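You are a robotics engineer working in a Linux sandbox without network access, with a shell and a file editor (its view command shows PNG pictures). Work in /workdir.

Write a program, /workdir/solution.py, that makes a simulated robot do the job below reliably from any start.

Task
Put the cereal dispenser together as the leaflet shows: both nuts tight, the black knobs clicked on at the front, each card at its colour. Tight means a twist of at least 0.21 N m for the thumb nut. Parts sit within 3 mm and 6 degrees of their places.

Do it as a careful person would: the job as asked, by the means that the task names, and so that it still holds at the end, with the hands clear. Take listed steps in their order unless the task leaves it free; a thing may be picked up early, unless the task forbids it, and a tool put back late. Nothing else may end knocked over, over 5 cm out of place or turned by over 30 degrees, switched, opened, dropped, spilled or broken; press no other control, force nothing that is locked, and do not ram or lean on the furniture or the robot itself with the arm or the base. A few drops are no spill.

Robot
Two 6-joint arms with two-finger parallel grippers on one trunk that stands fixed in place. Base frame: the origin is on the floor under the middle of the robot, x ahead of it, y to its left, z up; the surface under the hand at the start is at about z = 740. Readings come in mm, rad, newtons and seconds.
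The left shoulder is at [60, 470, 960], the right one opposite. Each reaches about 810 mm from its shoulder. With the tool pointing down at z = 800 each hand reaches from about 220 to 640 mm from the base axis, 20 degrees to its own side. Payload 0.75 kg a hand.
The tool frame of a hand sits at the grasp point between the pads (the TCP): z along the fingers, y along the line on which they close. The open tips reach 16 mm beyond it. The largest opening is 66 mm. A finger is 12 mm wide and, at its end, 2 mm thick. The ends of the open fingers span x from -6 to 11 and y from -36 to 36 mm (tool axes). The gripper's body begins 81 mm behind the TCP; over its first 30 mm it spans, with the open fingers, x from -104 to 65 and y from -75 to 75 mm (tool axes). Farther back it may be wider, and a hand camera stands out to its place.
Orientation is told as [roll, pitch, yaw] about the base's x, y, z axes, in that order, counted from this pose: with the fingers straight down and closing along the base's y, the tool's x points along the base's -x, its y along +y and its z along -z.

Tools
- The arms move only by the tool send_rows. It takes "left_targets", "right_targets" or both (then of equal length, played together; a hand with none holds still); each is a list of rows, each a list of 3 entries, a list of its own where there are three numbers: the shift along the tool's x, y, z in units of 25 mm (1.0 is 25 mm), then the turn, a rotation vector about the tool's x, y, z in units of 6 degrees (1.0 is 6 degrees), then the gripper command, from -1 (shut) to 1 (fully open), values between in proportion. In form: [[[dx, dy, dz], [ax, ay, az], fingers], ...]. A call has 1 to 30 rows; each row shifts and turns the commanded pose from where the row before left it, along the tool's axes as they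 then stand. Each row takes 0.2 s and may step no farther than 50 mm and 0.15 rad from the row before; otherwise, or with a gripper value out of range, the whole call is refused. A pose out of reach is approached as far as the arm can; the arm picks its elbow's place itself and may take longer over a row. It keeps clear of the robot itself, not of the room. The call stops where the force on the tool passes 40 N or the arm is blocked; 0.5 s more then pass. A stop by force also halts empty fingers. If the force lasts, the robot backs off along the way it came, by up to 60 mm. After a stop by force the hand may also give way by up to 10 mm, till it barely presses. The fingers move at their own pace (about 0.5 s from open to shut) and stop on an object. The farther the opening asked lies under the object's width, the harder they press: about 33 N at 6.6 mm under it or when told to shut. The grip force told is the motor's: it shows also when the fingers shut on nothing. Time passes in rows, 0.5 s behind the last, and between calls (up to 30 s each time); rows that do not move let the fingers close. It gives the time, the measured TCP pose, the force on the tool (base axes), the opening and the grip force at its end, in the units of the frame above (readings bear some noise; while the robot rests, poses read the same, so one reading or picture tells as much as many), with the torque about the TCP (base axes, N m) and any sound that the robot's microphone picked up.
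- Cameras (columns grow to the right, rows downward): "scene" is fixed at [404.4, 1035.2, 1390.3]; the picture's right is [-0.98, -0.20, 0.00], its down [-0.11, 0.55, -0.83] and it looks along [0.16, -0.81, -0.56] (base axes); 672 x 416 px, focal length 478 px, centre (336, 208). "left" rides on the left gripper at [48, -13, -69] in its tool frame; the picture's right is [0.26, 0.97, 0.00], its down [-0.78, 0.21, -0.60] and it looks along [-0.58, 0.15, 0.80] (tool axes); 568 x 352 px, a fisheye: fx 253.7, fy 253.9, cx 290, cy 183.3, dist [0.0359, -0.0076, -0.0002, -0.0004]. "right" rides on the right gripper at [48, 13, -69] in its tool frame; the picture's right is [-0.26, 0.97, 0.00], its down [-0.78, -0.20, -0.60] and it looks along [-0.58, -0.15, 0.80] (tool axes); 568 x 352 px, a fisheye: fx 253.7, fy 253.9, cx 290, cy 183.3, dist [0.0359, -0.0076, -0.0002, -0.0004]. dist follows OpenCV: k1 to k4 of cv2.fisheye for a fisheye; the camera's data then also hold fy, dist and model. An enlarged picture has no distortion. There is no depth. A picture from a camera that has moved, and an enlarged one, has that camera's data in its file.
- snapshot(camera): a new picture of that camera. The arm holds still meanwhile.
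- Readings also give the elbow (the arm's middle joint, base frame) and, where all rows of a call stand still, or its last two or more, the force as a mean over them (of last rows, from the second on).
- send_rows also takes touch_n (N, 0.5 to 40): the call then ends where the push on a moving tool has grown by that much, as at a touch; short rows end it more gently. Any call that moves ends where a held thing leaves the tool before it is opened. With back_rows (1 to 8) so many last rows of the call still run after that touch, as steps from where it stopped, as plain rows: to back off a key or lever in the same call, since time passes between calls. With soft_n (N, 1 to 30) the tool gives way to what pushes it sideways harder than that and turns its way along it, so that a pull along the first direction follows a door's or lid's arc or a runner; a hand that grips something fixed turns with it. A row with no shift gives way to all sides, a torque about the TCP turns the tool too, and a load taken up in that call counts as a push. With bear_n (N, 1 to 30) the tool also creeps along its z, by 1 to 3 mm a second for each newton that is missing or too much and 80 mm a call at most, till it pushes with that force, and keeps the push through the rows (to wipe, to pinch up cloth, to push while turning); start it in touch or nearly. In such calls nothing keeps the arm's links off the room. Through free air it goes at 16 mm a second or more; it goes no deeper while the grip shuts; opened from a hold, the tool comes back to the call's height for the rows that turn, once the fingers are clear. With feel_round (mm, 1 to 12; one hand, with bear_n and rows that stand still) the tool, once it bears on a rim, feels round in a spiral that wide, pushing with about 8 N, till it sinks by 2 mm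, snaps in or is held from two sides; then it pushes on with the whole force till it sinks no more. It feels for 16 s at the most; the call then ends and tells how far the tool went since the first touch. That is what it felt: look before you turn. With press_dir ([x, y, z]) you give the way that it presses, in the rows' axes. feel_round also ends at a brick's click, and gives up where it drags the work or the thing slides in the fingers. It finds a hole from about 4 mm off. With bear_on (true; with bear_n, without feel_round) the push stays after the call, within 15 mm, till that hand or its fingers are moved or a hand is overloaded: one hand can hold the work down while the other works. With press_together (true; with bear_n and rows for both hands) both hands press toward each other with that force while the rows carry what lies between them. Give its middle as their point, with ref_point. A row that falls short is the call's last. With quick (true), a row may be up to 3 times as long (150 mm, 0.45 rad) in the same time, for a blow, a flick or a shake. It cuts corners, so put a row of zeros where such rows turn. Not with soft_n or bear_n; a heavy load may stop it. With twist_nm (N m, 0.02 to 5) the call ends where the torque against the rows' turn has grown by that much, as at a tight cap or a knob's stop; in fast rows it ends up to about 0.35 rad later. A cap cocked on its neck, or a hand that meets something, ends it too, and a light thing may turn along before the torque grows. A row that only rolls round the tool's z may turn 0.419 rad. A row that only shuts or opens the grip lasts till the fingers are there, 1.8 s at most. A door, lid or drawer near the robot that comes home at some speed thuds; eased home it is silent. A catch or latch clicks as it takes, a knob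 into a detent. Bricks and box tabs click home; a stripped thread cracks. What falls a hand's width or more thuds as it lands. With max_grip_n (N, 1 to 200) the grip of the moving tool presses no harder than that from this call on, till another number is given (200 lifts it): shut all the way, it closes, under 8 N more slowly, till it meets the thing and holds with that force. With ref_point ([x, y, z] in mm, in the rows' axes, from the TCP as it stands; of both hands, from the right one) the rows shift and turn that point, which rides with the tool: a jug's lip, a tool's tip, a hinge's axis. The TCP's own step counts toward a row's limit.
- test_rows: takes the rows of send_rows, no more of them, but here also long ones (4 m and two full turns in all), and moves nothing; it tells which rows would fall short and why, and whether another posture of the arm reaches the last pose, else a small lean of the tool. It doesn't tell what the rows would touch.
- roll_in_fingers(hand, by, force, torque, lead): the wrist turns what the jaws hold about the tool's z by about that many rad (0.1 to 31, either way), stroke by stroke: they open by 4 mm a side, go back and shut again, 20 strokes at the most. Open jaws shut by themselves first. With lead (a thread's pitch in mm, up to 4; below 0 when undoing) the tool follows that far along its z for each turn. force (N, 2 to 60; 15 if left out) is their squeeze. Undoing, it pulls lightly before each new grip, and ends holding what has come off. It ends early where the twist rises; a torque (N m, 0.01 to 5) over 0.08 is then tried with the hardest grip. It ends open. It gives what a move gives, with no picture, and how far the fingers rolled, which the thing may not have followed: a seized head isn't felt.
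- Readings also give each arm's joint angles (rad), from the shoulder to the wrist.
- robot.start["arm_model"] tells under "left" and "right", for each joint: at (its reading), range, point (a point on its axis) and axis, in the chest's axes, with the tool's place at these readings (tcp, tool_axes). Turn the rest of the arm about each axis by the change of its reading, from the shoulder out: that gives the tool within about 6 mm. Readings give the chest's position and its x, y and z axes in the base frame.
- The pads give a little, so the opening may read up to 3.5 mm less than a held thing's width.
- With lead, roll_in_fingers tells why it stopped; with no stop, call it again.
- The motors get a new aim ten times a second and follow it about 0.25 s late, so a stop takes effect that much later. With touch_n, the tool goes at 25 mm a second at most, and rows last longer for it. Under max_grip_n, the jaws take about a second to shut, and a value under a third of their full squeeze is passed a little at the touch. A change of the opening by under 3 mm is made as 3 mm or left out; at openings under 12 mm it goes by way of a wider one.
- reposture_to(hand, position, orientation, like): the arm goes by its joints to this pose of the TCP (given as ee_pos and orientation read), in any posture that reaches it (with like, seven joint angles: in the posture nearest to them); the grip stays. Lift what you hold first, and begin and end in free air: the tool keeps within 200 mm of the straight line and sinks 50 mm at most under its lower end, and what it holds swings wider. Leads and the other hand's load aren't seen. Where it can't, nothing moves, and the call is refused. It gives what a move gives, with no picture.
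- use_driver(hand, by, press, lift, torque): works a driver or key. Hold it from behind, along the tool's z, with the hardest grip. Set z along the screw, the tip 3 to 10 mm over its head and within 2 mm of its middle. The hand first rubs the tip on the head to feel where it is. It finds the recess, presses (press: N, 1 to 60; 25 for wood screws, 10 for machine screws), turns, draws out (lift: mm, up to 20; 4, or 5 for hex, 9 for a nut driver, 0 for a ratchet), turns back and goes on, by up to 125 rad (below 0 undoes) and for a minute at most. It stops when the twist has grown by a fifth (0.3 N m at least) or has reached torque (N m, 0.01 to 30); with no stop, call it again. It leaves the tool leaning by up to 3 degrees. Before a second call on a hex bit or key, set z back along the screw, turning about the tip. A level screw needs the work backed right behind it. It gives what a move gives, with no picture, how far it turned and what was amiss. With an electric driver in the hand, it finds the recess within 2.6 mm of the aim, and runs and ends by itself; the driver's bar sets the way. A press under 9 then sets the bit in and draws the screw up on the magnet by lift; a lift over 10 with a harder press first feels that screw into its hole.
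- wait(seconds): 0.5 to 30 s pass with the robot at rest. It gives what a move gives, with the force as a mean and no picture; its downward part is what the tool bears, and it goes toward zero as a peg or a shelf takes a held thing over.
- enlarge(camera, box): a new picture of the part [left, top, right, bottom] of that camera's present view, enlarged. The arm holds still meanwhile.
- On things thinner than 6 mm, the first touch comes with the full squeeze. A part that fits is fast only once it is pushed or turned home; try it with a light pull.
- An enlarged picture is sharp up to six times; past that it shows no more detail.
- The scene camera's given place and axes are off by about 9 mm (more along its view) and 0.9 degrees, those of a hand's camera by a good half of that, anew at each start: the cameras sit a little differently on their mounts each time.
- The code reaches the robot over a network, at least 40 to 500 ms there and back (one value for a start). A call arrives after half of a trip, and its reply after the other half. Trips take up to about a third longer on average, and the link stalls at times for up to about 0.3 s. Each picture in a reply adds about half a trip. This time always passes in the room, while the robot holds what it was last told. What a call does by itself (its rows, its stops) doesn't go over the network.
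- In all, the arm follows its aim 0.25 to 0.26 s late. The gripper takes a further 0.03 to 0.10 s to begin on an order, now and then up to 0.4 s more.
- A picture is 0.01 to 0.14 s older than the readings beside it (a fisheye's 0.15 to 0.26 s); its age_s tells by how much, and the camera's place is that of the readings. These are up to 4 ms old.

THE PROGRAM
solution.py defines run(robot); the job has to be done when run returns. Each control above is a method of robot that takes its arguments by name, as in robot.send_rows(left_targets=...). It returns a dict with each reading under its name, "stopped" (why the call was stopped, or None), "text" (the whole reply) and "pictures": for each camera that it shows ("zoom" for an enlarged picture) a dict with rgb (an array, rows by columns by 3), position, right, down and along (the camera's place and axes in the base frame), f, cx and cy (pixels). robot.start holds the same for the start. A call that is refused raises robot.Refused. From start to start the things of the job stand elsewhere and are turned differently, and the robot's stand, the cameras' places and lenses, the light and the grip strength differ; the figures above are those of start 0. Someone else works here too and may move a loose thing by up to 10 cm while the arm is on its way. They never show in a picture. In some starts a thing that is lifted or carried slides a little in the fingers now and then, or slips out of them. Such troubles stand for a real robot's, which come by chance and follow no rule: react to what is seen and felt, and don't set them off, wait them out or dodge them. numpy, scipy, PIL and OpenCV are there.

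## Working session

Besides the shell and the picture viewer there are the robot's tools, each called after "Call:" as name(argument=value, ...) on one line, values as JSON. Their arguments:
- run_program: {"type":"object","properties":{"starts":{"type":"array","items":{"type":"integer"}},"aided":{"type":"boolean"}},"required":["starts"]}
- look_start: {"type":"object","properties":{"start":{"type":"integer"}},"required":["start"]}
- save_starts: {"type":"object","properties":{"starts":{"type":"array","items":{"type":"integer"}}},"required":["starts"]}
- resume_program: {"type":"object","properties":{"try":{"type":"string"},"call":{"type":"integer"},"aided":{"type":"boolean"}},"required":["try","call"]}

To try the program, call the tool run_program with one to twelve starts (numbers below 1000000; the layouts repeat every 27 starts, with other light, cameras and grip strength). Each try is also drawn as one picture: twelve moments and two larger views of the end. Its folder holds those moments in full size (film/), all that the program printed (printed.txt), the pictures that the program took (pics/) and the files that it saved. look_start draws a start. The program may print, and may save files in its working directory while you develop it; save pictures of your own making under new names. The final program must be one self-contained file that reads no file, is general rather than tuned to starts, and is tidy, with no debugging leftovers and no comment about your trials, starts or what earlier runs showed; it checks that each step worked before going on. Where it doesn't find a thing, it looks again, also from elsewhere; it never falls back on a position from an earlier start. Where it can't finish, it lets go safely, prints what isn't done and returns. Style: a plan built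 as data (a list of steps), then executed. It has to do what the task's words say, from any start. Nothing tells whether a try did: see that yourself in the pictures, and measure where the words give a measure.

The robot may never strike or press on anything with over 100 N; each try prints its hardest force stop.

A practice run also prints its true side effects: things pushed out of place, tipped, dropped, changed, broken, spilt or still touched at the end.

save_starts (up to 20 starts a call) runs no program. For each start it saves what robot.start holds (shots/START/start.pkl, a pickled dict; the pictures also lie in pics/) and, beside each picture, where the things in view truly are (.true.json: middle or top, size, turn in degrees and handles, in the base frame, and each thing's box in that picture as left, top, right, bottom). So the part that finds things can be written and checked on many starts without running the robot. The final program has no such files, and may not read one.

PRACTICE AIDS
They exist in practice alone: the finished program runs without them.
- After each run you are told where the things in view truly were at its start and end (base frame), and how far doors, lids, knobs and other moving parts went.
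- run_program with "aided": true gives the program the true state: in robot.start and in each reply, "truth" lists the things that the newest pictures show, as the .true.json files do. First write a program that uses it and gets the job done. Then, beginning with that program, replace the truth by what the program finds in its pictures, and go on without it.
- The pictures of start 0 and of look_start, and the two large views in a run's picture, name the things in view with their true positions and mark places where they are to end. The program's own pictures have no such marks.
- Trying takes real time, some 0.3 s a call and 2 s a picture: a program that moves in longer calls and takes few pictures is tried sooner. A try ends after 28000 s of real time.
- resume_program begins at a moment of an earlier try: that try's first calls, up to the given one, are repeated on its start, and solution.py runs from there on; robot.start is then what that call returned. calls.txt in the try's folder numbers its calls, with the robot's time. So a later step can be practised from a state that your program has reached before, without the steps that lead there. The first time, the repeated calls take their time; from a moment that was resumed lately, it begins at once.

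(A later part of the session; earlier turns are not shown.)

```bash
cd /workdir; cat src/f_world.py src/g_room.py
```

```text
# ------------------------------------------------------------------------------------------------
# What the program believes: one Kalman filter over the arms' errors, the cameras and the things.
# ------------------------------------------------------------------------------------------------

ON_TABLE = np.array([1.0, 1.0, 0.0]), np.array([0.0, 0.0, 1.0])     # how a resting thing can shift and turn


class Thing(Frame):
    seat = grip = None      # where it has been put, and how it is or was held
    missing = done = False
    failed = ()             # the holds on it, as (arm, grip), with which something went wrong
    turned = 0.0            # how far a nut has been screwed on

    def __init__(self, kind):
        super().__init__()
        self.kind = kind

    @property
    def body(self):
        return self.kind.shape, self.T

    @property
    def middle(self):
        return apply(self.T, self.kind.shape.middle)

    @property
    def footprint(self):
        return self.kind.footprint(self.T)


def doubts(shift, turn):
    return np.r_[np.broadcast_to(shift, 3), np.broadcast_to(turn, 3) * DEG]


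class World:
    def __init__(self, robot):
        self.robot = robot
        self.arms = self.left, self.right = Arm(robot, "left"), Arm(robot, "right")
        self.scene = Frame()
        self.mounts = {arm.side: inv(arm.reading) @ View(robot.start["pictures"][arm.side]).told for arm in self.arms}
        self.reset()

    def reset(self):
        """Know nothing but what the robot tells."""
        self.frames, self.P = [], np.zeros((0, 0))
        self.things, self.table = [], None
        self.gauged = dict.fromkeys(self.mounts, False)
        self.put(self.scene, None, View(self.robot.start["pictures"]["scene"]).told, (9, 9, 16), 0.9)
        for arm in self.arms:
            arm.nudge(-arm.errors)
            self.admit(arm, ARM_DOUBT)
            self.put(arm.camera, arm, arm.T @ self.mounts[arm.side], (4.5, 4.5, 9), 0.45)

    def block(self, frame):
        first = sum(f.size for f in self.frames[:self.frames.index(frame)])
        return slice(first, first + frame.size)

    def admit(self, frame, sigmas):
        """Give the frame these standard deviations, unrelated to all else."""
        if frame not in self.frames:
            self.frames.append(frame)
            self.P = np.pad(self.P, (0, frame.size))
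        at = self.block(frame)
        self.P[at], self.P[:, at] = 0, 0
        self.P[at, at] = np.diag(np.square(sigmas))

    def put(self, frame, parent, T, shift, turn):
        """Believe the frame to be at T and to ride with the parent, within mm and degrees in its own axes."""
        frame.parent, frame.local = parent, T if parent is None else inv(parent.T) @ T
        self.admit(frame, doubts(shift, turn))

    def rest(self, thing, T, shift, turn):
        """Believe the thing to stand on the table at T."""
        self.put(thing, None, on_table(T[0, 3], T[1, 3], yaw_of(T)), shift * ON_TABLE[0] + [0, 0, 0.2],
                 turn * ON_TABLE[1] + [0.05, 0.05, 0])
        thing.seat = None
        if thing not in self.things:
            self.things.append(thing)
        return thing

    def loosen(self, frame, shift, turn, about=None):
        """Allow that the frame has moved by about so many mm and degrees, in its own axes or in these."""
        at = self.block(frame)
        self.P[at, at] += spread(np.eye(4) if about is None else inv(frame.T) @ about, shift, turn, np.zeros(3))

    def stray(self, arm):
        """The more an arm has moved since the last picture, the less is known of how it strays."""
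        moved = np.abs(arm.q - arm.looked_from).max()
        if moved > 0.002:
            kept = 0.85 * math.exp(-moved / 0.5)
            at = slice(self.block(arm).stop - 6, self.block(arm).stop)
            self.P[at] *= kept
            self.P[:, at] *= kept
            self.P[at, at] += np.diag((1 - kept ** 2) * STRAY ** 2)
            arm.nudge(np.r_[np.zeros(18), (kept - 1) * arm.errors[18:]])
            arm.looked_from = arm.q

    def slopes(self, frame, pivot):
        H = np.zeros((6, len(self.P)))
        while frame is not None:
            if frame in self.frames:
                H[:, self.block(frame)] = frame.slopes(pivot)
            frame = frame.parent
        return H

    def doubt(self, frame, other, pivot):
        """The covariance of the frame's pose as seen from the other, and its slopes."""
        H = self.slopes(frame, pivot) - self.slopes(other, pivot)
        return H @ self.P @ H.T, H

    def learn(self, H, found, floor):
        """Take in a fit, trusting it no more than to the floor's standard deviations."""
        S = H @ self.P @ H.T + np.diag(floor ** 2)
        gain = self.P @ H.T @ np.linalg.inv(np.eye(6) + found.info @ S)
        change = gain @ found.twist
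        self.P -= gain @ found.info @ H @ self.P
        self.P = (self.P + self.P.T) / 2
        for frame in self.frames:
            frame.nudge(change[self.block(frame)])

    def of(self, kind):
        return [thing for thing in self.things if thing.kind is kind]

    def riding(self, thing):
        """The things that sit on this one, directly or not."""
        return [t for child in self.things if child.parent is thing for t in (child, *self.riding(child))]

    def other(self, arm):
        return self.left if arm is self.right else self.right

    def nearer(self, point):
        return min(self.arms, key=lambda arm: norm(arm.shoulder - point))

    def bodies(self, but=()):
        return [thing.body for thing in self.things if thing not in but]

    def view(self, picture, arm=None):
        """A view of the picture that was just taken by this arm's camera, or by the scene camera."""
        for each in self.arms:
            self.stray(each)
        view = View(picture, arm.camera if arm else self.scene)
        if arm:
            view.q, view.stray = arm.q, arm.errors[18:]
        for each in self.arms:
            bodies = each.bodies(each.q, each.width)
            view.blinds += [(shape, inv(view.T) @ T) for shape, T in (bodies[:1] if each is arm else bodies)]
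        return view

    def recall(self, view):
        """Bring a view's pose up to date, also if its arm has moved on since."""
        arm = view.camera.parent
        view.T = view.camera.T if arm is None else arm.tool(view.q + view.stray - arm.errors[18:]) @ view.camera.local
        return view

    @contextlib.contextmanager
    def back_at(self, view):
        """Within this, the view's arm counts as being where it took the picture."""
        arm = view.camera.parent or self.left
        now, arm.q = arm.q, arm.q if view.q is None else view.q
        self.stray(arm)
        view.stray = arm.errors[18:]
        yield self.recall(view)
        view.stray, arm.q = arm.errors[18:], now

    def sight(self, view, things, least=0.3, floor=0.15, **effort):
        """Fit the things, which move as one, to the view, and learn from it if their edges match."""
        with self.back_at(view):
            pivot = np.mean([thing.middle for thing in things], 0)
            cov, H = self.doubt(things[0], view.camera, pivot)
            floors = floor * np.r_[[1.0] * 3, [1 / things[0].kind.shape.radius] * 3]
            found = fit([view], [thing.body for thing in things], pivot, 1.5 * cov + np.diag(4 * floors ** 2),
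                        self.bodies(things), **effort)
            if found.match >= least and found.count >= 20:
                self.learn(H, found, floors)
        return found

    def anchor(self, view, thing, T):
        """Take in that the view, as it is posed now, shows the thing at about T, far from where it was expected."""
        seen, before = inv(view.T) @ T, self.P
        for _ in range(4):
            with self.back_at(view):
                self.P, pivot = before.copy(), thing.middle
                info = np.diag(doubts(1.5, 0.8) ** -2)
                twist = twist_of(view.T @ seen @ inv(thing.T), pivot)
                self.learn(self.doubt(thing, view.camera, pivot)[1], Fit(None, info, info @ twist, 1, 0), np.zeros(6))
# ------------------------------------------------------------------------------------------------
# Clearance and travel. The room is a map of heights, so the way straight up from a clear pose is clear.
# ------------------------------------------------------------------------------------------------

LEEWAY = 55.0       # what the arms keep between them
TALLEST = 98.0      # of the loose things, any of which may have been moved unseen


class Trouble(Exception):
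    """A step went wrong in a way that trying it again may mend."""


class Grid:
    """Square cells over all of the table."""
    CORNER, EXTENT = np.array([0.0, -900.0]), np.array([1080.0, 1800.0])

    def __init__(self, cell):
        self.cell, self.size = cell, np.rint(self.EXTENT / cell).astype(int)

    def cells(self, points):
        return np.clip(np.rint((points[..., :2] - self.CORNER) / self.cell).astype(np.int32), 0, self.size - 1)

    def read(self, image, points):
        cells = self.cells(points)
        return image[..., cells[..., 0], cells[..., 1]]

    def paint(self, image, points, value):
        """Fill the points' convex hull."""
        return cv2.fillConvexPoly(image, cv2.convexHull(self.cells(points)[:, ::-1].astype(np.int32)), value)


class Room:
    GRID = Grid(3.0)

    def __init__(self, w, arm, touched=(), gone=(), alone=False):
        """The room as this arm finds it, or would without the other. Its fingers may meet the touched things."""
        self.arm, self.other = arm, []
        other = w.other(arm)
        if not alone:
            self.expect(other, other.q)
        gone = [*gone, arm.held, other.held]
        self.loose = cv2.dilate(self.heights(w.bodies(gone)), cv2.getStructuringElement(cv2.MORPH_ELLIPSE, (9, 9)))
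        self.tight = cv2.dilate(self.heights(w.bodies([*gone, *touched])), np.ones((3, 3), np.uint8))

    def expect(self, other, q):
        """Also keep clear of the other arm at these joint readings."""
        self.other += other.bodies(q, other.width)
        if other.held:
            self.other.append((other.held.kind.shape, other.tool(q) @ other.held.local))

    def heights(self, bodies):
        top = np.full(self.GRID.size, TABLE, np.float32)
        for hull in sorted((apply(T, h) for shape, T in bodies for h in shape.hulls), key=lambda h: h[:, 2].max()):
            self.GRID.paint(top, hull, float(hull[:, 2].max()))
        top[:50] = TABLE + 100      # the robot's own stand, and the arm's foot on it
        return self.GRID.paint(top, circle(self.arm.shoulder, 90), TABLE + 170)

    def above(self, heights, points):
        return float((points[:, 2] - self.GRID.read(heights, points)).min())

    def points(self, q, width):
        """Points on the fingers, on the palm and forearm, and on the load."""
        jaws, palm, _, _, forearm = self.arm.bodies(q, width)
        held = self.arm.held
        return (apply(jaws[1], jaws[0].skin(7)), np.vstack([apply(T, shape.skin(22)) for shape, T in (palm, forearm)]),
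                apply(jaws[1] @ held.local, held.kind.shape.skin(14)) if held else np.zeros((0, 3)))

    def leeway(self, q, width):
        """How far the arm is from the other one, at least; up to 100."""
        fingers, rest, load = self.points(q, width)
        points = np.vstack([fingers[::4], rest, load])
        distances = [100.0]
        for shape, T in self.other:
            near = points[norm(points - apply(T, shape.middle), axis=1) < shape.radius + 100]
            distances += [float(shape.distance(apply(inv(T), near)).min())] if len(near) else []
        return min(distances)

    def clear(self, q, width, travelling=False):
        """Whether the arm is clear of the things; when travelling, well clear, with its load."""
        fingers, rest, load = self.points(q, width)
        if travelling:
            points = np.vstack([rest, fingers[::2], load])
            return points[:, 2].min() >= TABLE + TALLEST + 10 and self.above(self.loose, points) >= 16
        return self.above(self.tight, fingers) >= 0.5 and self.above(self.loose, rest) >= 4

    def passable(self, a, b, width, leeway):
        count = 2 + int(np.abs((b - a) * [1, 1, 1, 0.5, 0.5, 0.35]).max() / 0.035)
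        path = [a + (b - a) * k / (count - 1) for k in sorted(range(count), key=lambda k: (k % 4 != 2, k))]
        return all(self.clear(q, width, True) and self.leeway(q, width) >= leeway for q in path)


def rising(arm, q, height):
    """Joint readings on the way up from q; where the arm can't go straight up, the hand draws back too."""
    path, T = [q], arm.tool(q)
    inward = unit((arm.shoulder - T[:3, 3]) * [1, 1, 0])
    for _ in range(round(height / 15)):
        for back in (0, 5, 12, 25):
            step = arm.solve(shifted(T, 15 * UP + back * inward), SPARE * (len(path) > 4))
            if step is not None and np.abs(step - path[-1]).max() < 0.5:
                break
        else:
            step = path[-1] - [0, 0.03, 0, 0, 0, 0]
        path.append(step)
        T = arm.tool(step)
    return path


def route(w, arm, goal, width, leeway=LEEWAY):
    """A clear way for the arm to the goal's joint readings: up, across and down."""
    room = Room(w, arm)
    if room.leeway(goal, width) < leeway:
        return None
    leeway = min(leeway, room.leeway(arm.q, width)) - 4
    ends = [rising(arm, q, 330) for q in (arm.q, goal)]
    lowest = [next((k for k, q in enumerate(path) if room.clear(q, width, True)), None) for path in ends]
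    if None in lowest:
        return None
    home = arm.solve(parked(arm))
    for extra, detour in itertools.product((0, 2, 4, 7, 10, 14, 19), (False, True)):
        up, down = (path[:max(k, min(k + extra, extra + 2)) + 1] for path, k in zip(ends, lowest))
        across = [up[-1], down[-1]]
        if detour:
            if extra < 7:
                continue
            across[1:1] = [np.r_[q[0], home[1:3], q[3:]] for q in across]
        if (all(room.passable(a, b, width, leeway) for a, b in zip(across, across[1:]))
                and all(room.leeway(q, width) >= leeway for q in up + down)):
            return up[1:] + across[1:-1] + down[::-1]
    return None


def parked(arm):
    return pose((300, arm.shoulder[1], 1050), aimed(0))


def move(arm, path, speed, **how):
    """Follow the path, and raise Trouble if the robot stops short."""
    if path is None:
        raise Trouble("a pose is out of reach")
    stopped = arm.follow(path, speed, **how)
    if stopped:
        raise Trouble(f"the {arm.side} arm stopped: {stopped}")


def travel(w, arm, T, opening=None, leeway=LEEWAY):
    """Take the tool to T over all things, sending the other arm out of the way if need be."""
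    goal = arm.solve(T)
    if goal is None:
        raise Trouble("a pose is out of reach")
    if np.abs(goal - arm.q).max() < 0.02 and opening in (None, arm.opening):
        return
    width = max(arm.width, opening or 0)
    if arm.lost:
        room, path = Room(w, arm), rising(arm, arm.q, 330)
        free = next((k for k, q in enumerate(path) if room.clear(q, width, True)), 4)
        move(arm, path[1:free + 3], 100, learn=False)
        arm.restate()
    path = route(w, arm, goal, width, leeway)
    other = w.other(arm)
    if path is None and apart(other.T, parked(other))[0] > 30 and apart(T, parked(arm))[0] > 1:
        travel(w, other, parked(other))
        path = route(w, arm, goal, width, leeway)
    if path is None:
        raise Trouble("no clear way was found")
    if opening is not None and opening != arm.opening and len(path) > 5 and arm.T[2, 3] < TABLE + 290:
        move(arm, path[:4], 200, learn=False)
        path = path[4:]
    move(arm, path, 220 if arm.held else 300, opening=opening)


def make_room(w, arm, path):
    """Send the other arm away if it is near where this one is to go."""
    room, other = Room(w, arm), w.other(arm)
    if min(room.leeway(q, WIDE) for q in path) < LEEWAY:
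        travel(w, other, parked(other))


def slide(arm, T, speed=60.0, **how):
    """Take the tool straight to T."""
    move(arm, arm.line(arm.q, T), speed, **how)


def gazing(arm, eye, point):
    """The tool's pose at which its camera is at the eye and has the point in the clear."""
    ray = np.asarray(point, float) - eye
    R = aimed(math.atan2(ray[1], ray[0]) + 8 * DEG * arm.sign, angle_between(ray, -UP) - 17 * DEG)
    return pose(eye - R @ arm.camera.local[:3, 3], R)
```

```bash
cd /workdir; cat src/h_looks.py
```

```text
# ------------------------------------------------------------------------------------------------
# Looking: pictures, the first survey of the table, and finding things again.
# ------------------------------------------------------------------------------------------------

WHOLE_TABLE = (200, 840, -720, 660)
# Where a hand looks from in the survey: x, y toward its own side of the parts, yaw, tilt, roll.
FIRST_LOOKS = [(310, 90, 0, 12, 0), (400, 190, -70, 8, 0)]
MORE_LOOKS = [(470, 130, -15, 22, 15), (470, 380, 5, 18, -15), (270, 360, 5, 5, 0), (520, 270, -145, 8, 0)]
SPARE_LOOKS = [(330, 230, -30, 20, 10), (430, 480, -60, 10, 0), (400, 250, 60, 10, 0), (520, 300, -10, 30, 0)]
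SURVEY_HEIGHT = 1030
# Where a hand watches the other's work from: back toward the robot, toward its own side, and up.
WATCHING = [(190, 60, 130), (190, 140, 140), (170, 230, 150), (170, 300, 170), (150, 300, 230), (120, 380, 200), (180, 380, 120), (60, 400, 260)]


def snap(w, arm=None):
    name = arm.side if arm else "scene"
    return w.view(w.robot.snapshot(camera=name)["pictures"][name], arm)


def zoom(w, arm, point, radius):
    """A view of the surroundings of the point, by the arm's camera or the scene's; None if it is hidden."""
    name = arm.side if arm else "scene"
    plain = w.view(w.robot.start["pictures"][name], arm)
    around = point + 0.5 * radius * np.vstack([np.eye(3), -np.eye(3)])
    if plain.sees(around).sum() < 2:
        return snap(w, arm) if arm else None
    half = max(1.15 * radius * plain.f / norm(point - plain.T[:3, 3]), 48 if arm else 35)
    if half > 150:
        return snap(w, arm)
    size = np.rint(2 * half * np.array([1 if arm else plain.width / plain.height, 1]))
    corner = np.clip(np.rint(plain.project(point) - size / 2), 0, [plain.width, plain.height] - size)
    box = [int(v) for v in (*corner, *(corner + size))]
    return w.view(w.robot.enlarge(camera=name, box=box)["pictures"]["zoom"], arm)


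def panorama(w):
    """The scene camera's view of the whole table, pieced together from enlargements."""
    plain = snap(w)
    tile, scale = np.array([252, 156]), 8 / 3
    uv = plain.project(list(itertools.product(np.linspace(*WHOLE_TABLE[:2], 20), np.linspace(-660, 560, 30), [780])))
    uv = uv[plain.inside(uv)]
    rgb = cv2.resize(plain.rgb, None, fx=scale, fy=scale, interpolation=cv2.INTER_CUBIC)
    first = uv.min(0) // 3 * 3
    for cell in np.unique((uv - first) // tile, axis=0):
        corner = np.minimum(first + cell * tile, ([plain.width, plain.height] - tile) // 3 * 3)
        picture = w.robot.enlarge(camera="scene", box=[int(v) for v in (*corner, *(corner + tile))])["pictures"]["zoom"]
        (u, v), (rows, columns) = np.rint(corner * scale).astype(int), picture["rgb"].shape[:2]
        patch = rgb[v:v + rows, u:u + columns]
        patch[:] = np.clip(picture["rgb"] * (patch.mean((0, 1)) / picture["rgb"].mean((0, 1))), 0, 255)
    return w.view(dict(picture, rgb=rgb, cx=picture["cx"] + u, cy=picture["cy"] + v))


def gauge_mount(w, arm):
    """Learn from the fingers' edges how the camera sits on the hand."""
    view = w.view(w.robot.enlarge(camera=arm.side, box=[170, 90, 410, 330])["pictures"]["zoom"], arm)
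    view.blinds = []
    fingers = Thing(Kind("fingers", finger_edges(arm.width), 0, 1))
    fingers.parent = arm
    found = w.sight(view, [fingers], 0.6, 0.1, starts=96)
    note("fingers", arm.side, round(found.match, 2), arm.camera.local[:3, 3].round(1))  #dbg
    return found.match >= 0.6


def judge(w, views, kind, T, but=(), slack=3.0):
    """How well such a thing, standing at about T, matches the views, and its best pose.

    The things left out of the room are the one looked for, if it is known, and those that ride on it."""
    if but:
        T = min(kind.variants(T), key=lambda P: apart(P, but[0].T)[1]) if kind.period else pose(T[:3, 3], rz(yaw_of(but[0].T)))
    pivot, others = T[:3, 3], w.bodies(but)
    bodies = [(kind.shape, T)] + [(rider.kind.shape, T @ inv(but[0].T) @ rider.T) for rider in but[1:]]
    cov = spread(T, (slack, slack, 0.7), (0.2, 0.2, 70 * slack / kind.shape.radius if kind.period else 0), pivot)
    found = fit(views, bodies, pivot, cov, others, most=250, starts=8)
    return found.match * min(1.0, found.count / 70), right_way_round(views, kind, found.move @ T, others)


def right_way_round(views, kind, T, others):
    """T, or T turned to the pose that looks nearly the same, whichever shows the marks better."""
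    if not kind.shape.marks:
        return T
    poses = T, T @ (pose((0, 2 * PADDLES, 0), rz(math.pi)) if kind is WHEEL else pose(R=rz(math.pi / 2)))
    matches = [fit(views, [(kind.shape.marks_alone, P)], P[:3, 3], spread(P, 0.4, 0.3, P[:3, 3]), others,
                   most=120, starts=2).match for P in poses]
    note("way round", kind.name, np.round(matches, 2), level=2)  #dbg
    return poses[int(matches[1] > matches[0] + 0.02)]


def taken_up(w, kind, T, but=()):
    """Whether another known thing stands where such a thing at T would."""
    return any(gap(kind.footprint(T), thing.footprint) < -max(8, kind.shape.radius / 5) for thing in w.things
               if thing not in but and thing.parent not in w.arms)


def candidates(w, floor, kind, count, but=()):
    """Likely poses of such a thing where no other stands, as (match, pose), best first."""
    found = []
    for score, T in floor.search(kind, count + 3):
        if len(found) < count and not taken_up(w, kind, T, but):
            match, T = judge(w, floor.views, kind, T, but, 1.5 * floor.cell)
            found.append((match + score, match, T))
    found.sort(key=lambda c: -c[0])
    note("candidates", kind.name, *[f"{c[0] - c[1]:.2f}/{c[1]:.2f}@{c[2][:2, 3].round()}" for c in found], level=2)  #dbg
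    return [c[1:] for c in found]


def discover(w, views, kinds, least, cell):
    """Add the things of these kinds that the views show and that aren't known yet."""
    floor = Floor([w.recall(view) for view in views], WHOLE_TABLE, cell, [thing.body for thing in w.of(LEAFLET)])
    for kind in kinds:
        if len(w.of(kind)) == kind.count:
            continue
        for match, T in candidates(w, floor, kind, kind.count + 2):
            if match >= least * kind.plain and len(w.of(kind)) < kind.count and not taken_up(w, kind, T):
                thing = w.rest(Thing(kind), T, 20, 4)
                w.anchor(max(views, key=lambda view: len(view.edge_points([thing.body], (), 700)[0])), thing, T)
                for view in views:
                    w.sight(view, [thing], 0.8 * least * kind.plain, most=300, starts=8)


def discover_leaflet(w, views):
    """Add the leaflet, which stands behind the parts and faces the robot, if the views show it."""
    best = 0.0, None
    for _, T in Floor([w.recall(view) for view in views], (560, 840, -640, 640), 4.0).search(LEAFLET, 12):
        if not taken_up(w, LEAFLET, T):
            cov = spread(T, (35, 6, 1), (0.2, 0.2, 1.5), T[:3, 3])
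            found = fit(views, [(LEAFLET.shape, T)], T[:3, 3], cov, w.bodies(), most=200, starts=16)
            best = max(best, (found.match, found.move @ T), key=lambda c: c[0])
    note("leaflet", round(best[0], 2), None if best[1] is None else best[1][:2, 3])  #dbg
    if best[0] >= 0.33:
        w.rest(Thing(LEAFLET), best[1], 3, 1)


def spot_bridge(view):
    """The bridge's best match in a view whose pose is still uncertain, and its pose there."""
    best = 0.0, None
    for _, T in Floor([view], (240, 640, -420, 420), 4.0).search(BRIDGE, 4):
        pivot = T[:3, 3]
        ray = unit(pivot - view.T[:3, 3])
        cov = spread(T, (9, 5, 1), (4, 4, 2.5), pivot) + np.pad(np.outer(ray, ray) * 18 ** 2, (0, 3))
        found = fit([view], [(BRIDGE.shape, T)], pivot, cov, starts=40)
        if found.match > best[0] and found.count > 170:
            best = found.match, found.move @ T
    return best


def register(w, view):
    """Lay a view onto the known things, then learn from each of them. Tells whether that worked."""
    things = [thing for thing in w.things if thing.kind not in (LEAFLET, HOPPER)]
    found = w.sight(view, things, 0.45, 1.5, starts=64)
    note("register", round(found.match, 2), found.count, level=2)  #dbg
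    if found.match < 0.45 or found.count < 60:
        return False
    for thing in things:
        w.sight(view, [thing], 0.42, most=300, starts=8)
    return True


def survey_look(w, arm, middle, look, opening=WIDE):
    """A view from one of the survey's poses, or from as near to it as the arm reaches."""
    x, y, yaw, tilt, roll = look
    side = -arm.sign
    T = pose((x, middle + y * side, SURVEY_HEIGHT), aimed(yaw * side * DEG, tilt * DEG) @ rx(roll * side * DEG))
    inward = (parked(arm)[:3, 3] - T[:3, 3]) / 12
    T = next(shifted(T, k * inward) for k in range(13) if k == 12 or arm.solve(shifted(T, (k - 1) * inward), SPARE) is not None)
    travel(w, arm, T, opening)
    return snap(w, arm)


def find_bearings(w, arm):
    """Look from one place after another till the bridge is seen. Gives that view and the others."""
    views = []
    for look in FIRST_LOOKS + SPARE_LOOKS + MORE_LOOKS:
        views.append(survey_look(w, arm, 0, look))
        if len(views) == 1 or not w.gauged[arm.side]:
            w.gauged[arm.side] = gauge_mount(w, arm)
        match, T = spot_bridge(w.recall(views[-1]))
        note("bridge", arm.side, round(match, 2))  #dbg
        if match >= 0.66:
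            bridge = (w.of(BRIDGE) or [w.rest(Thing(BRIDGE), T, 60, 15)])[0]
            w.anchor(views[-1], bridge, min(BRIDGE.variants(T), key=lambda P: apart(P, bridge.T)[1]))
            w.sight(views[-1], [bridge])
            return views[-1], views[:-1]
    raise Trouble("the bridge was not seen")


def recalibrate(w, views):
    """Learn everything anew from the views, now that the errors are roughly known. Gives those that fit."""
    for arm in w.arms:
        arm.nudge(np.r_[np.zeros(6), -arm.errors[6:]])
        w.admit(arm, np.r_[[0.8 * DEG] * 6, ARM_DOUBT[6:]])
    w.admit(w.scene, doubts(10, 0.6))
    for thing in w.things:
        w.rest(thing, thing.T, 3, 1)
    return [view for view in views if register(w, view)]


def survey(w):
    """Find all things, and with them the errors of the arms and the cameras."""
    w.reset()
    for arm in sorted(w.arms, key=lambda arm: arm.sign):
        travel(w, arm, parked(arm), WIDE)
    placed, others = [], [panorama(w)]
    for arm in w.arms:
        first, earlier = find_bearings(w, arm)
        placed.append(first)
        others += earlier + [survey_look(w, arm, w.of(BRIDGE)[0].T[1, 3], look) for look in FIRST_LOOKS[1:] + MORE_LOOKS]
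        travel(w, arm, parked(arm), 24)
        gauge_mount(w, arm)
    others = others[1:] + others[:1]
    for least in (0.55, 0.48):
        discover(w, placed, (STAND, LID, CHUTE, FULL_RACK, WHEEL), least, 3.0)
        placed += [view for view in others if view not in placed and register(w, view)]
    discover(w, placed, (STAND, PAN, LID, CHUTE, FULL_RACK, WHEEL), 0.4, 3.0)
    placed = recalibrate(w, placed + [view for view in others if view not in placed])
    for look in [None] + SPARE_LOOKS:
        for arm in w.arms if look else ():
            view = survey_look(w, arm, w.of(BRIDGE)[0].T[1, 3], look)
            placed += [view] if register(w, view) else []
            travel(w, arm, parked(arm))
        if not w.of(LEAFLET):
            discover_leaflet(w, placed)
        discover(w, placed, KIT, 0.34, 2.0)
        missing = [kind.name for kind in (*KIT, LEAFLET) if len(w.of(kind)) < kind.count]
        if not missing:
            break
    else:
        raise Trouble("not found: " + ", ".join(missing))
    w.table = surely_table(w)
    unpack_rack(w)
    dump_views(w, placed)  #dbg


def surely_table(w):
    """The corners of the rectangle round all things, square to the leaflet and so to the table."""
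    R = w.of(LEAFLET)[0].T[:2, :2]
    corners = np.vstack([thing.footprint for thing in w.things]) @ R
    low, high = corners.min(0), corners.max(0)
    return rect(*(high - low) / 2, 0, *(high + low) / 2)[:, :2] @ R.T


def unpack_rack(w):
    """From now on, take the rack and the two cards in it as three things."""
    rack = w.of(FULL_RACK)[0]
    rack.kind = RACK
    w.rest(rack, min(RACK.variants(rack.T), key=lambda T: -T[0, 1]), 1.5, 1.5)
    for k in (-1, 1):
        card = Thing(CARD)
        w.put(card, rack, rack.T @ pose((0, 24 * k, 5)), (0.6, 0.4, 0.2), (1, 0.2, 0.5))
        w.things.append(card)


def observe(w, things, point, radius, cameras, **effort):
    """Learn where the things are from these arms' cameras (None: the scene's). Gives how well each matched."""
    views = [view for view in (zoom(w, arm, point, radius) for arm in cameras) if view]
    keep_case(w, things, views)  #dbg
    matches = [locate(w, thing, views, **effort) for thing in things]
    dump_views(w, views, things[0].kind.name)  #dbg
    return matches, views


def locate(w, thing, views, **effort):
    """Fit the thing to all the views at once, then learn from each. Gives how well it matched."""
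    pivot, radius, least = thing.middle, thing.kind.shape.radius, 0.33 * thing.kind.plain
    group = [thing] + w.riding(thing) * (thing.parent is None)
    floor, pushed = doubts(0.8, 0.8 / radius / DEG), (9 * ON_TABLE[0], 450 / radius * ON_TABLE[1])

    def fit_all(more, **effort):
        cov = 1.5 * w.doubt(thing, thing.parent, pivot)[0] + np.diag(floor ** 2) + more
        return fit([w.recall(view) for view in views], [t.body for t in group], pivot, cov, w.bodies(group), most=400, **effort)

    together = fit_all(0, **effort)
    if thing.parent is None and together.firm < 0.47 * thing.kind.plain:
        farther = fit_all(spread(thing.T, *pushed, pivot), starts=64)
        note("farther", thing.kind.name, round(together.firm, 2), round(farther.firm, 2), (twist_of(farther.move, pivot) * [1, 1, 1, 57, 57, 57]).round(1), level=2)  #dbg
        if farther.firm > max(least, together.firm + 0.1):
            w.loosen(thing, *pushed)
            together = farther
    if together.match >= least and together.count >= 20:
        w.learn(w.doubt(thing, thing.parent, pivot)[1], together, 2 * floor)
    fits = [w.sight(view, [thing], least, starts=8) for view in views]
    note("see", thing.kind.name, f"all {together.match:.2f} {together.firm:.2f} {(twist_of(together.move, pivot) * [1, 1, 1, 57, 57, 57]).round(1)}", *[f"{view_name(w, v)} {f.match:.2f} {f.firm:.2f}/{f.count} {(twist_of(f.move, pivot) * [1, 1, 1, 57, 57, 57]).round(1)}" for v, f in zip(views, fits)], level=2)  #dbg
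    alone = sum(found.firm * found.count for found in fits) / (10 + sum(found.count for found in fits))
    return max(alone, together.firm * (len(group) > 1)) / thing.kind.plain


def steady(w, arm, but):
    """Correct the arm's errors by the other things that its camera sees from here."""
    view = snap(w, arm)
    for thing in w.things:
        if thing not in but and thing.parent is None and thing.kind not in (LEAFLET, HOPPER, PAN):
            if norm(thing.middle - view.T[:3, 3]) < 400 and view.inside(view.project(thing.middle), 20):
                w.loosen(thing, 0.7 * ON_TABLE[0], 0.5 * ON_TABLE[1])
                found = w.sight(view, [thing], 0.5, 0.3, most=300, starts=8)
                note("steady", thing.kind.name, round(found.match, 2), found.count, (twist_of(found.move, thing.middle) * [1, 1, 1, 57, 57, 57]).round(1), level=2)  #dbg


def watch(w, arm, point, busy=None):
    """Take a free hand to where its camera sees the point, clear of where the other is to be. Tells if it could."""
    room = Room(w, arm, alone=busy is None)
    if busy is not None:
        room.expect(w.other(arm), busy)
    for back, aside, up in WATCHING:
        T = gazing(arm, point + (-back, -aside * arm.sign, up), point)
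        q = arm.solve(T, SPARE)
        if q is not None and room.clear(q, WIDE, True) and room.leeway(q, WIDE) > LEEWAY + 10:
            if busy is None or route(w, arm, q, WIDE):
                travel(w, arm, T, WIDE)
                return True
    return False


def find_again(w, thing, near):
    """Search for a thing that isn't where it was, from more and more places."""
    kind, views, thing.missing = thing.kind, [], True
    near = np.array([near[0], near[1], TABLE + 10])
    arm = min(w.arms, key=lambda arm: norm(arm.shoulder - near) + 1000 * bool(arm.held))
    outward = math.atan2(*(near - arm.shoulder)[1::-1])
    for reach, turn in ((150, 0), (170, 0.9), (220, -0.9), (600, 0)):
        for back in (130, 200, 270, 340):
            T = gazing(arm, near + rz(outward + turn) @ [-back, 0, 0] + 300 * UP, near)
            if arm.solve(T, SPARE) is not None:
                with contextlib.suppress(Trouble):
                    travel(w, arm, T, None if arm.held else WIDE)
                    views.append(snap(w, arm))
                break
        views += [view for view in [zoom(w, None, near, reach) if reach < 300 else panorama(w)] if view]
        window = np.clip(np.repeat(near[:2], 2) + reach * np.array([-1, 1, -1, 1]), *np.reshape(WHOLE_TABLE, (2, 2)).T.repeat(2, 1))
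        floor = Floor([w.recall(view) for view in views], window, 2.0, [t.body for t in w.of(LEAFLET)])
        for match, T in candidates(w, floor, kind, 3, [thing, *w.riding(thing)])[:1]:
            if match >= 0.38 * kind.plain:
                w.rest(thing, T, 2, 2)
                for view in views:
                    w.sight(view, [thing], 0.33 * kind.plain)
                thing.missing = False
                note("found again", kind.name, T[:2, 3].round(), round(match, 2))  #dbg
                return
    raise Trouble(f"the {kind.name} was not found again")
```

```bash
cd /workdir; cat src/i_grips.py
```

```text
# ------------------------------------------------------------------------------------------------
# Grips and seats, and the choice of a hand and a grip that serve both to take a part and to put it.
# ------------------------------------------------------------------------------------------------

PAD = np.array([2.0, 0.0, 10.0])        # where the pads press, in the tool's frame
CENTRED = PAD * [0, 1, 1]               # the same on the axis that the wrist rolls about
QUARTERS = np.arange(4) * math.pi / 2
ALL_ROUND = np.arange(24) * math.pi / 12
TILTS = (0, 10, 20, 30, 40, 50, 60, 70, -15, -30)


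@dataclass(eq=False)
class Grip:
    pose: np.ndarray        # the tool in the frame of the thing, once it is held
    before: np.ndarray      # the same before the fingers close; they turn a light thing to suit them
    width: float
    opening: float
    lift: float             # how far the hand has to rise to be well over the thing
    tilt: float
    cost: float


def pinches(kind, point, yaws, width, opening, tilts=TILTS, skews=(0,), cost=0.0, pad=PAD):
    """Grips at a point of the thing, leaning in these directions, that the fingers can come down to."""
    for yaw, tilt, skew_by in itertools.product(yaws, tilts, skews):
        held, before = (pose(point - R @ pad, R) for R in (aimed(yaw + s * DEG, tilt * DEG) for s in (0, skew_by)))
        fingers = apply(before, jaws_shape(opening).skin(7))
        fingers = fingers[fingers[:, 2] < kind.shape.bounds[1][2]]
        if all(kind.shape.distance(fingers + up * UP).min() > 1 for up in (0, 10, 25)):
            lift = kind.shape.bounds[1][2] - fingers[:, 2].min() + 25
            yield Grip(held, before, width, opening, lift, tilt,
                       cost + (tilt / 35) ** 2 + 0.4 * (tilt < 0) + abs(skew_by) / 6)


def wall_pinches(kind, half, z, offsets, cost):
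    for yaw, side, offset in itertools.product(QUARTERS, (-1, 1), offsets):
        yield from pinches(kind, rz(yaw) @ [offset, side * half, z], [yaw], 3, 24, skews=(0, -12, 12, -24, 24),
                           cost=cost + abs(offset) / 20)


@functools.lru_cache(None)
def grips(kind):
    lengthwise, crosswise = QUARTERS[::2], QUARTERS[1::2]
    ways = {
        STAND: [pinches(kind, (k * POST, AXIS, z), ALL_ROUND, 15.5, 48, tilts, pad=PAD * [0.5, 0, 0] - depth * UP)
                for k in (-1, 1) for z, depth, tilts in ((46, 6, (40, 50)), (62, 6, (60, 70)))],
        PAN: [pinches(kind, (0, 0, 16), lengthwise, 55, WIDE)],
        BRIDGE: [pinches(kind, (0, 0, 9), lengthwise, 59, WIDE)],
        CARD: [pinches(kind, (0, 0, 32), lengthwise, 4, 20)],
        NUT: [pinches(kind, (0, 0, 10.5), ALL_ROUND, 28, 44, (0, 20, 40, 55), pad=CENTRED)],
        CHUTE: [pinches(kind, (0, 0, 62), crosswise, 58, WIDE), pinches(kind, (0, 0, 42), lengthwise, 58, WIDE, cost=0.5),
                wall_pinches(kind, 27.5, 76, (0, 13), 1.5),
                *[pinches(kind, rz(yaw) @ [-15, 0, 72], [yaw], 58, WIDE, (40, 50, 60, 70), cost=1.0) for yaw in QUARTERS]],
        WHEEL: [pinches(kind, (0, PADDLES, 37.5), crosswise, 24.6, 34)],
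        KNOB: [pinches(kind, (0, 0, 14), ALL_ROUND, 32.4, 48, (0, 15, 30, 45, 60), pad=CENTRED)],
        HOPPER: [wall_pinches(kind, 46.5, 88, (0, -18), 0.0)],
        LID: [pinches(kind, (0, 0, 25), ALL_ROUND, 23.6, 40, pad=CENTRED)],
    }
    found = [grip for way in ways[kind] for grip in way]
    return [grip for grip in found if not (kind is CHUTE and grip.width < 5 and abs(apply(grip.pose, PAD)[0]) < 10)]


@dataclass(eq=False)
class Seat:
    base: Thing | None      # what the part sits on; None for the table
    local: np.ndarray       # where, in the frame of the base
    depth: float = 0.0      # how far out of its seat the part is when it first meets the base
    play: float = 1.0
    short: float = 0.0      # how far from home the part may be let go, as the fingers can't follow it all the way

    @property
    def T(self):
        return self.local if self.base is None else self.base.T @ self.local

    def turned(self, turn):
        return replace(self, local=self.local @ pose(R=rz(turn)))

    def variants(self, kind):
        period = kind.period or math.pi / 6
        return [self.turned(k * period) for k in range(round(2 * math.pi / period))]

    @property
    def inward(self):
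        return -self.T[:3, 2]

    def out(self, by):
        """The part's pose when it is that far out of its seat."""
        return self.T @ pose((0, 0, by))


def strain(arm, poses, room=None, opening=WIDE):
    """How awkward it is for the arm to take these poses in turn; None if it can't, or has no room at the first."""
    path = []
    for T in poses:
        path.append(arm.solve(T, SPARE))
        if path[-1] is None or np.abs(path[-1] - path[max(0, len(path) - 2)]).max() > 0.9:
            return None
    if room and not room.clear(path[0], opening):
        return None
    path = np.abs(path)
    excess = np.maximum(0, [0.95 - path[:, 2].min(), 0.6 - path[:, 4].min(), path[:, [3, 5]].max() - 2.4])
    return float((excess ** 2).sum() / 0.12 + 0.3 * path[0, 5])


def taking(arm, T, grip, room=None):
    """The strain of taking a thing that stands at T."""
    heights = 0, -5, grip.lift / 2, grip.lift + 8
    return strain(arm, (shifted(T @ grip.before, up * UP) for up in heights), room, grip.opening)


def putting(arm, seat, grip, room=None):
    """The strain of putting a thing into its seat, and of drawing the hand away."""
    lift = max(seat.depth + 22, grip.lift)
    return strain(arm, (seat.out(by) @ grip.pose for by in (0, -6, lift / 2, lift + 8)), room, grip.opening)


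def cheapest(ways):
    return sorted(ways, key=lambda way: way[0])


@contextlib.contextmanager
def supposing(thing, T):
    """Within this, the thing counts as standing at T."""
    before, thing.parent, thing.local = (thing.parent, thing.local), None, T
    try:
        yield
    finally:
        thing.parent, thing.local = before


def dislike(thing, arm, grip):
    """The cost of a hold, which is greater if one like it has failed."""
    return grip.cost + 1.5 * sum(arm is other and grip.tilt == before.tilt for other, before in thing.failed)


def each_hold(w, thing, gone=()):
    """The ways of taking the thing where it is, as (cost, arm, grip)."""
    for arm in w.arms:
        room = Room(w, arm, [thing, thing.seat and thing.seat.base], gone, True)
        for grip in grips(thing.kind):
            if (cost := taking(arm, thing.T, grip, room)) is not None:
                yield dislike(thing, arm, grip) + cost, arm, grip


def holds(w, thing):
    return [(0.0, thing.parent, thing.grip)] if thing.parent in w.arms else cheapest(each_hold(w, thing))


def easy_holds(w, thing):
    """The ways of taking the thing that might be had if it stood elsewhere."""
    return cheapest((dislike(thing, arm, grip), arm, grip) for grip in grips(thing.kind) for arm in w.arms if grip.cost < 2.2)


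def can_take(w, thing, gone=()):
    return thing.parent in w.arms or any(each_hold(w, thing, gone))


def loose_near(w, thing, within):
    """The parts that stand on the table near the thing, nearest first."""
    gaps = {t: gap(t.footprint, thing.footprint) for t in w.things
            if t is not thing and t.parent is None and t.kind not in (STAND, RACK, LEAFLET)}
    return sorted((t for t in gaps if gaps[t] < within), key=gaps.get)


def seating_ways(w, thing, ways, seat):
    """Those of these holds that also serve the seat, as (cost, arm, grip, seat), cheapest first."""
    rooms = {arm: Room(w, arm, [seat.base], [thing], True) for arm in w.arms}
    if seat.base:
        ways = [way for way in ways if abs(way[2].tilt) <= {NUT: 0, WHEEL: 50}.get(thing.kind, 90)]
    if thing.kind is KNOB and seat.base:        # the nearer hand has to hold against it from behind
        ways = [way for way in ways if way[1] is not w.nearer(seat.T[:3, 3])]
    return cheapest((cost + more, arm, grip, variant) for variant in seat.variants(thing.kind) for cost, arm, grip in ways
                    if (more := putting(arm, variant, grip, rooms[arm])) is not None)


def free_places(w, thing, keep_out, lesser):
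    """Poses on the table, clear of the other things but the lesser ones, and of these polygons.

    Each row tells how roomy the place is, its x, y and yaw, and as bits which lesser things are in it."""
    grid = Grid(4.0)
    table, free = grid.paint(np.zeros(grid.size, np.uint8), w.table, 1), np.ones(grid.size, np.uint8)
    for polygon in [t.footprint for t in w.things if t not in (thing, *lesser) and t.parent not in w.arms] + list(keep_out):
        grid.paint(free, polygon, 0)
    clearance = cv2.distanceTransform(free, cv2.DIST_L2, 3) * grid.cell * table
    taken, disc = np.zeros(grid.size, np.int32), cv2.getStructuringElement(cv2.MORPH_ELLIPSE, (9, 9))
    for k, other in enumerate(lesser):
        taken |= cv2.dilate(grid.paint(np.zeros_like(free), other.footprint, 1), disc).astype(np.int32) << k
    corners = thing.kind.footprint(np.eye(4))
    rim = np.vstack([np.linspace(a, b, 12) for a, b in zip(corners, np.roll(corners, 1, 0))])
    centres = np.mgrid[240:700:12, -680:680:12].reshape(2, -1).T
    centres = centres[grid.read(clearance, centres) > 20]
    places = []
    for yaw in ALL_ROUND:
        points = centres[:, None] + np.vstack([rim, rim / 2]) @ rz(yaw)[:2, :2].T
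        room = grid.read(clearance, points).min(1)
        bits = np.bitwise_or.reduce(grid.read(taken, points), axis=1)
        places.append(np.c_[room, centres, np.full(len(room), yaw), bits][room >= 14])
    return np.vstack(places)


def hinders(w, thing, T, gone):
    """Whether the thing, standing at T, would keep the hands from a neighbour."""
    with supposing(thing, T):
        return any(not can_take(w, t, gone) and can_take(w, t, [thing, *gone]) for t in loose_near(w, thing, 110) if t not in gone)


def way_aside(w, thing, ways, keep_out=(), seat=None, lesser=()):
    """A hold and a place on the table where the thing is easy to take: (cost, arm, grip, spot, things to move first).

    With a seat, the thing has to be easy to take there in a grip that serves the seat."""
    room = functools.cache(lambda arm, gone: Room(w, arm, gone=[thing, *gone], alone=True))
    ways, onward = ways[:40], seating_ways(w, thing, easy_holds(w, thing), seat)[:60] if seat else ways[:1]
    if not ways or not onward:
        return None
    places = free_places(w, thing, keep_out, lesser)
    costs = (norm(places[:, 1:3] - thing.T[:2, 3], axis=1) / 300 + np.maximum(0, 50 - places[:, 0]) / 15
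             + 4.0 * np.bitwise_count(places[:, 4].astype(int)))
    for users in [ways] + [onward] * bool(seat):
        reach = np.min([norm(places[:, 1:3] - arm.shoulder[:2], axis=1) for arm in {way[1] for way in users}], 0)
        costs += np.maximum(0, np.abs(reach - 420) - 110) / 40
    found = []
    for k in np.argsort(costs + 1.5 * np.random.default_rng(0).random(len(costs)))[:2500]:
        spot = Seat(None, on_table(*places[k, 1:4]))
        gone = tuple(other for i, other in enumerate(lesser) if int(places[k, 4]) >> i & 1)
        there = next(((cost + more, arm, grip) for cost, arm, grip in ways
                      if (more := putting(arm, spot, grip, room(arm, gone))) is not None), None)
        if there:
            again = next((cost + more for cost, arm, grip, _ in onward
                          if (more := taking(arm, spot.T, grip, room(arm, gone))) is not None), None) if seat else 0
            if again is not None:
                found.append((costs[k] + there[0] + again, *there[1:], spot, gone))
        if len(found) >= 50:
            break
    found = cheapest(found)
    return next((way for way in found if not hinders(w, thing, way[3].T, way[4])), found[0] if found else None)
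```

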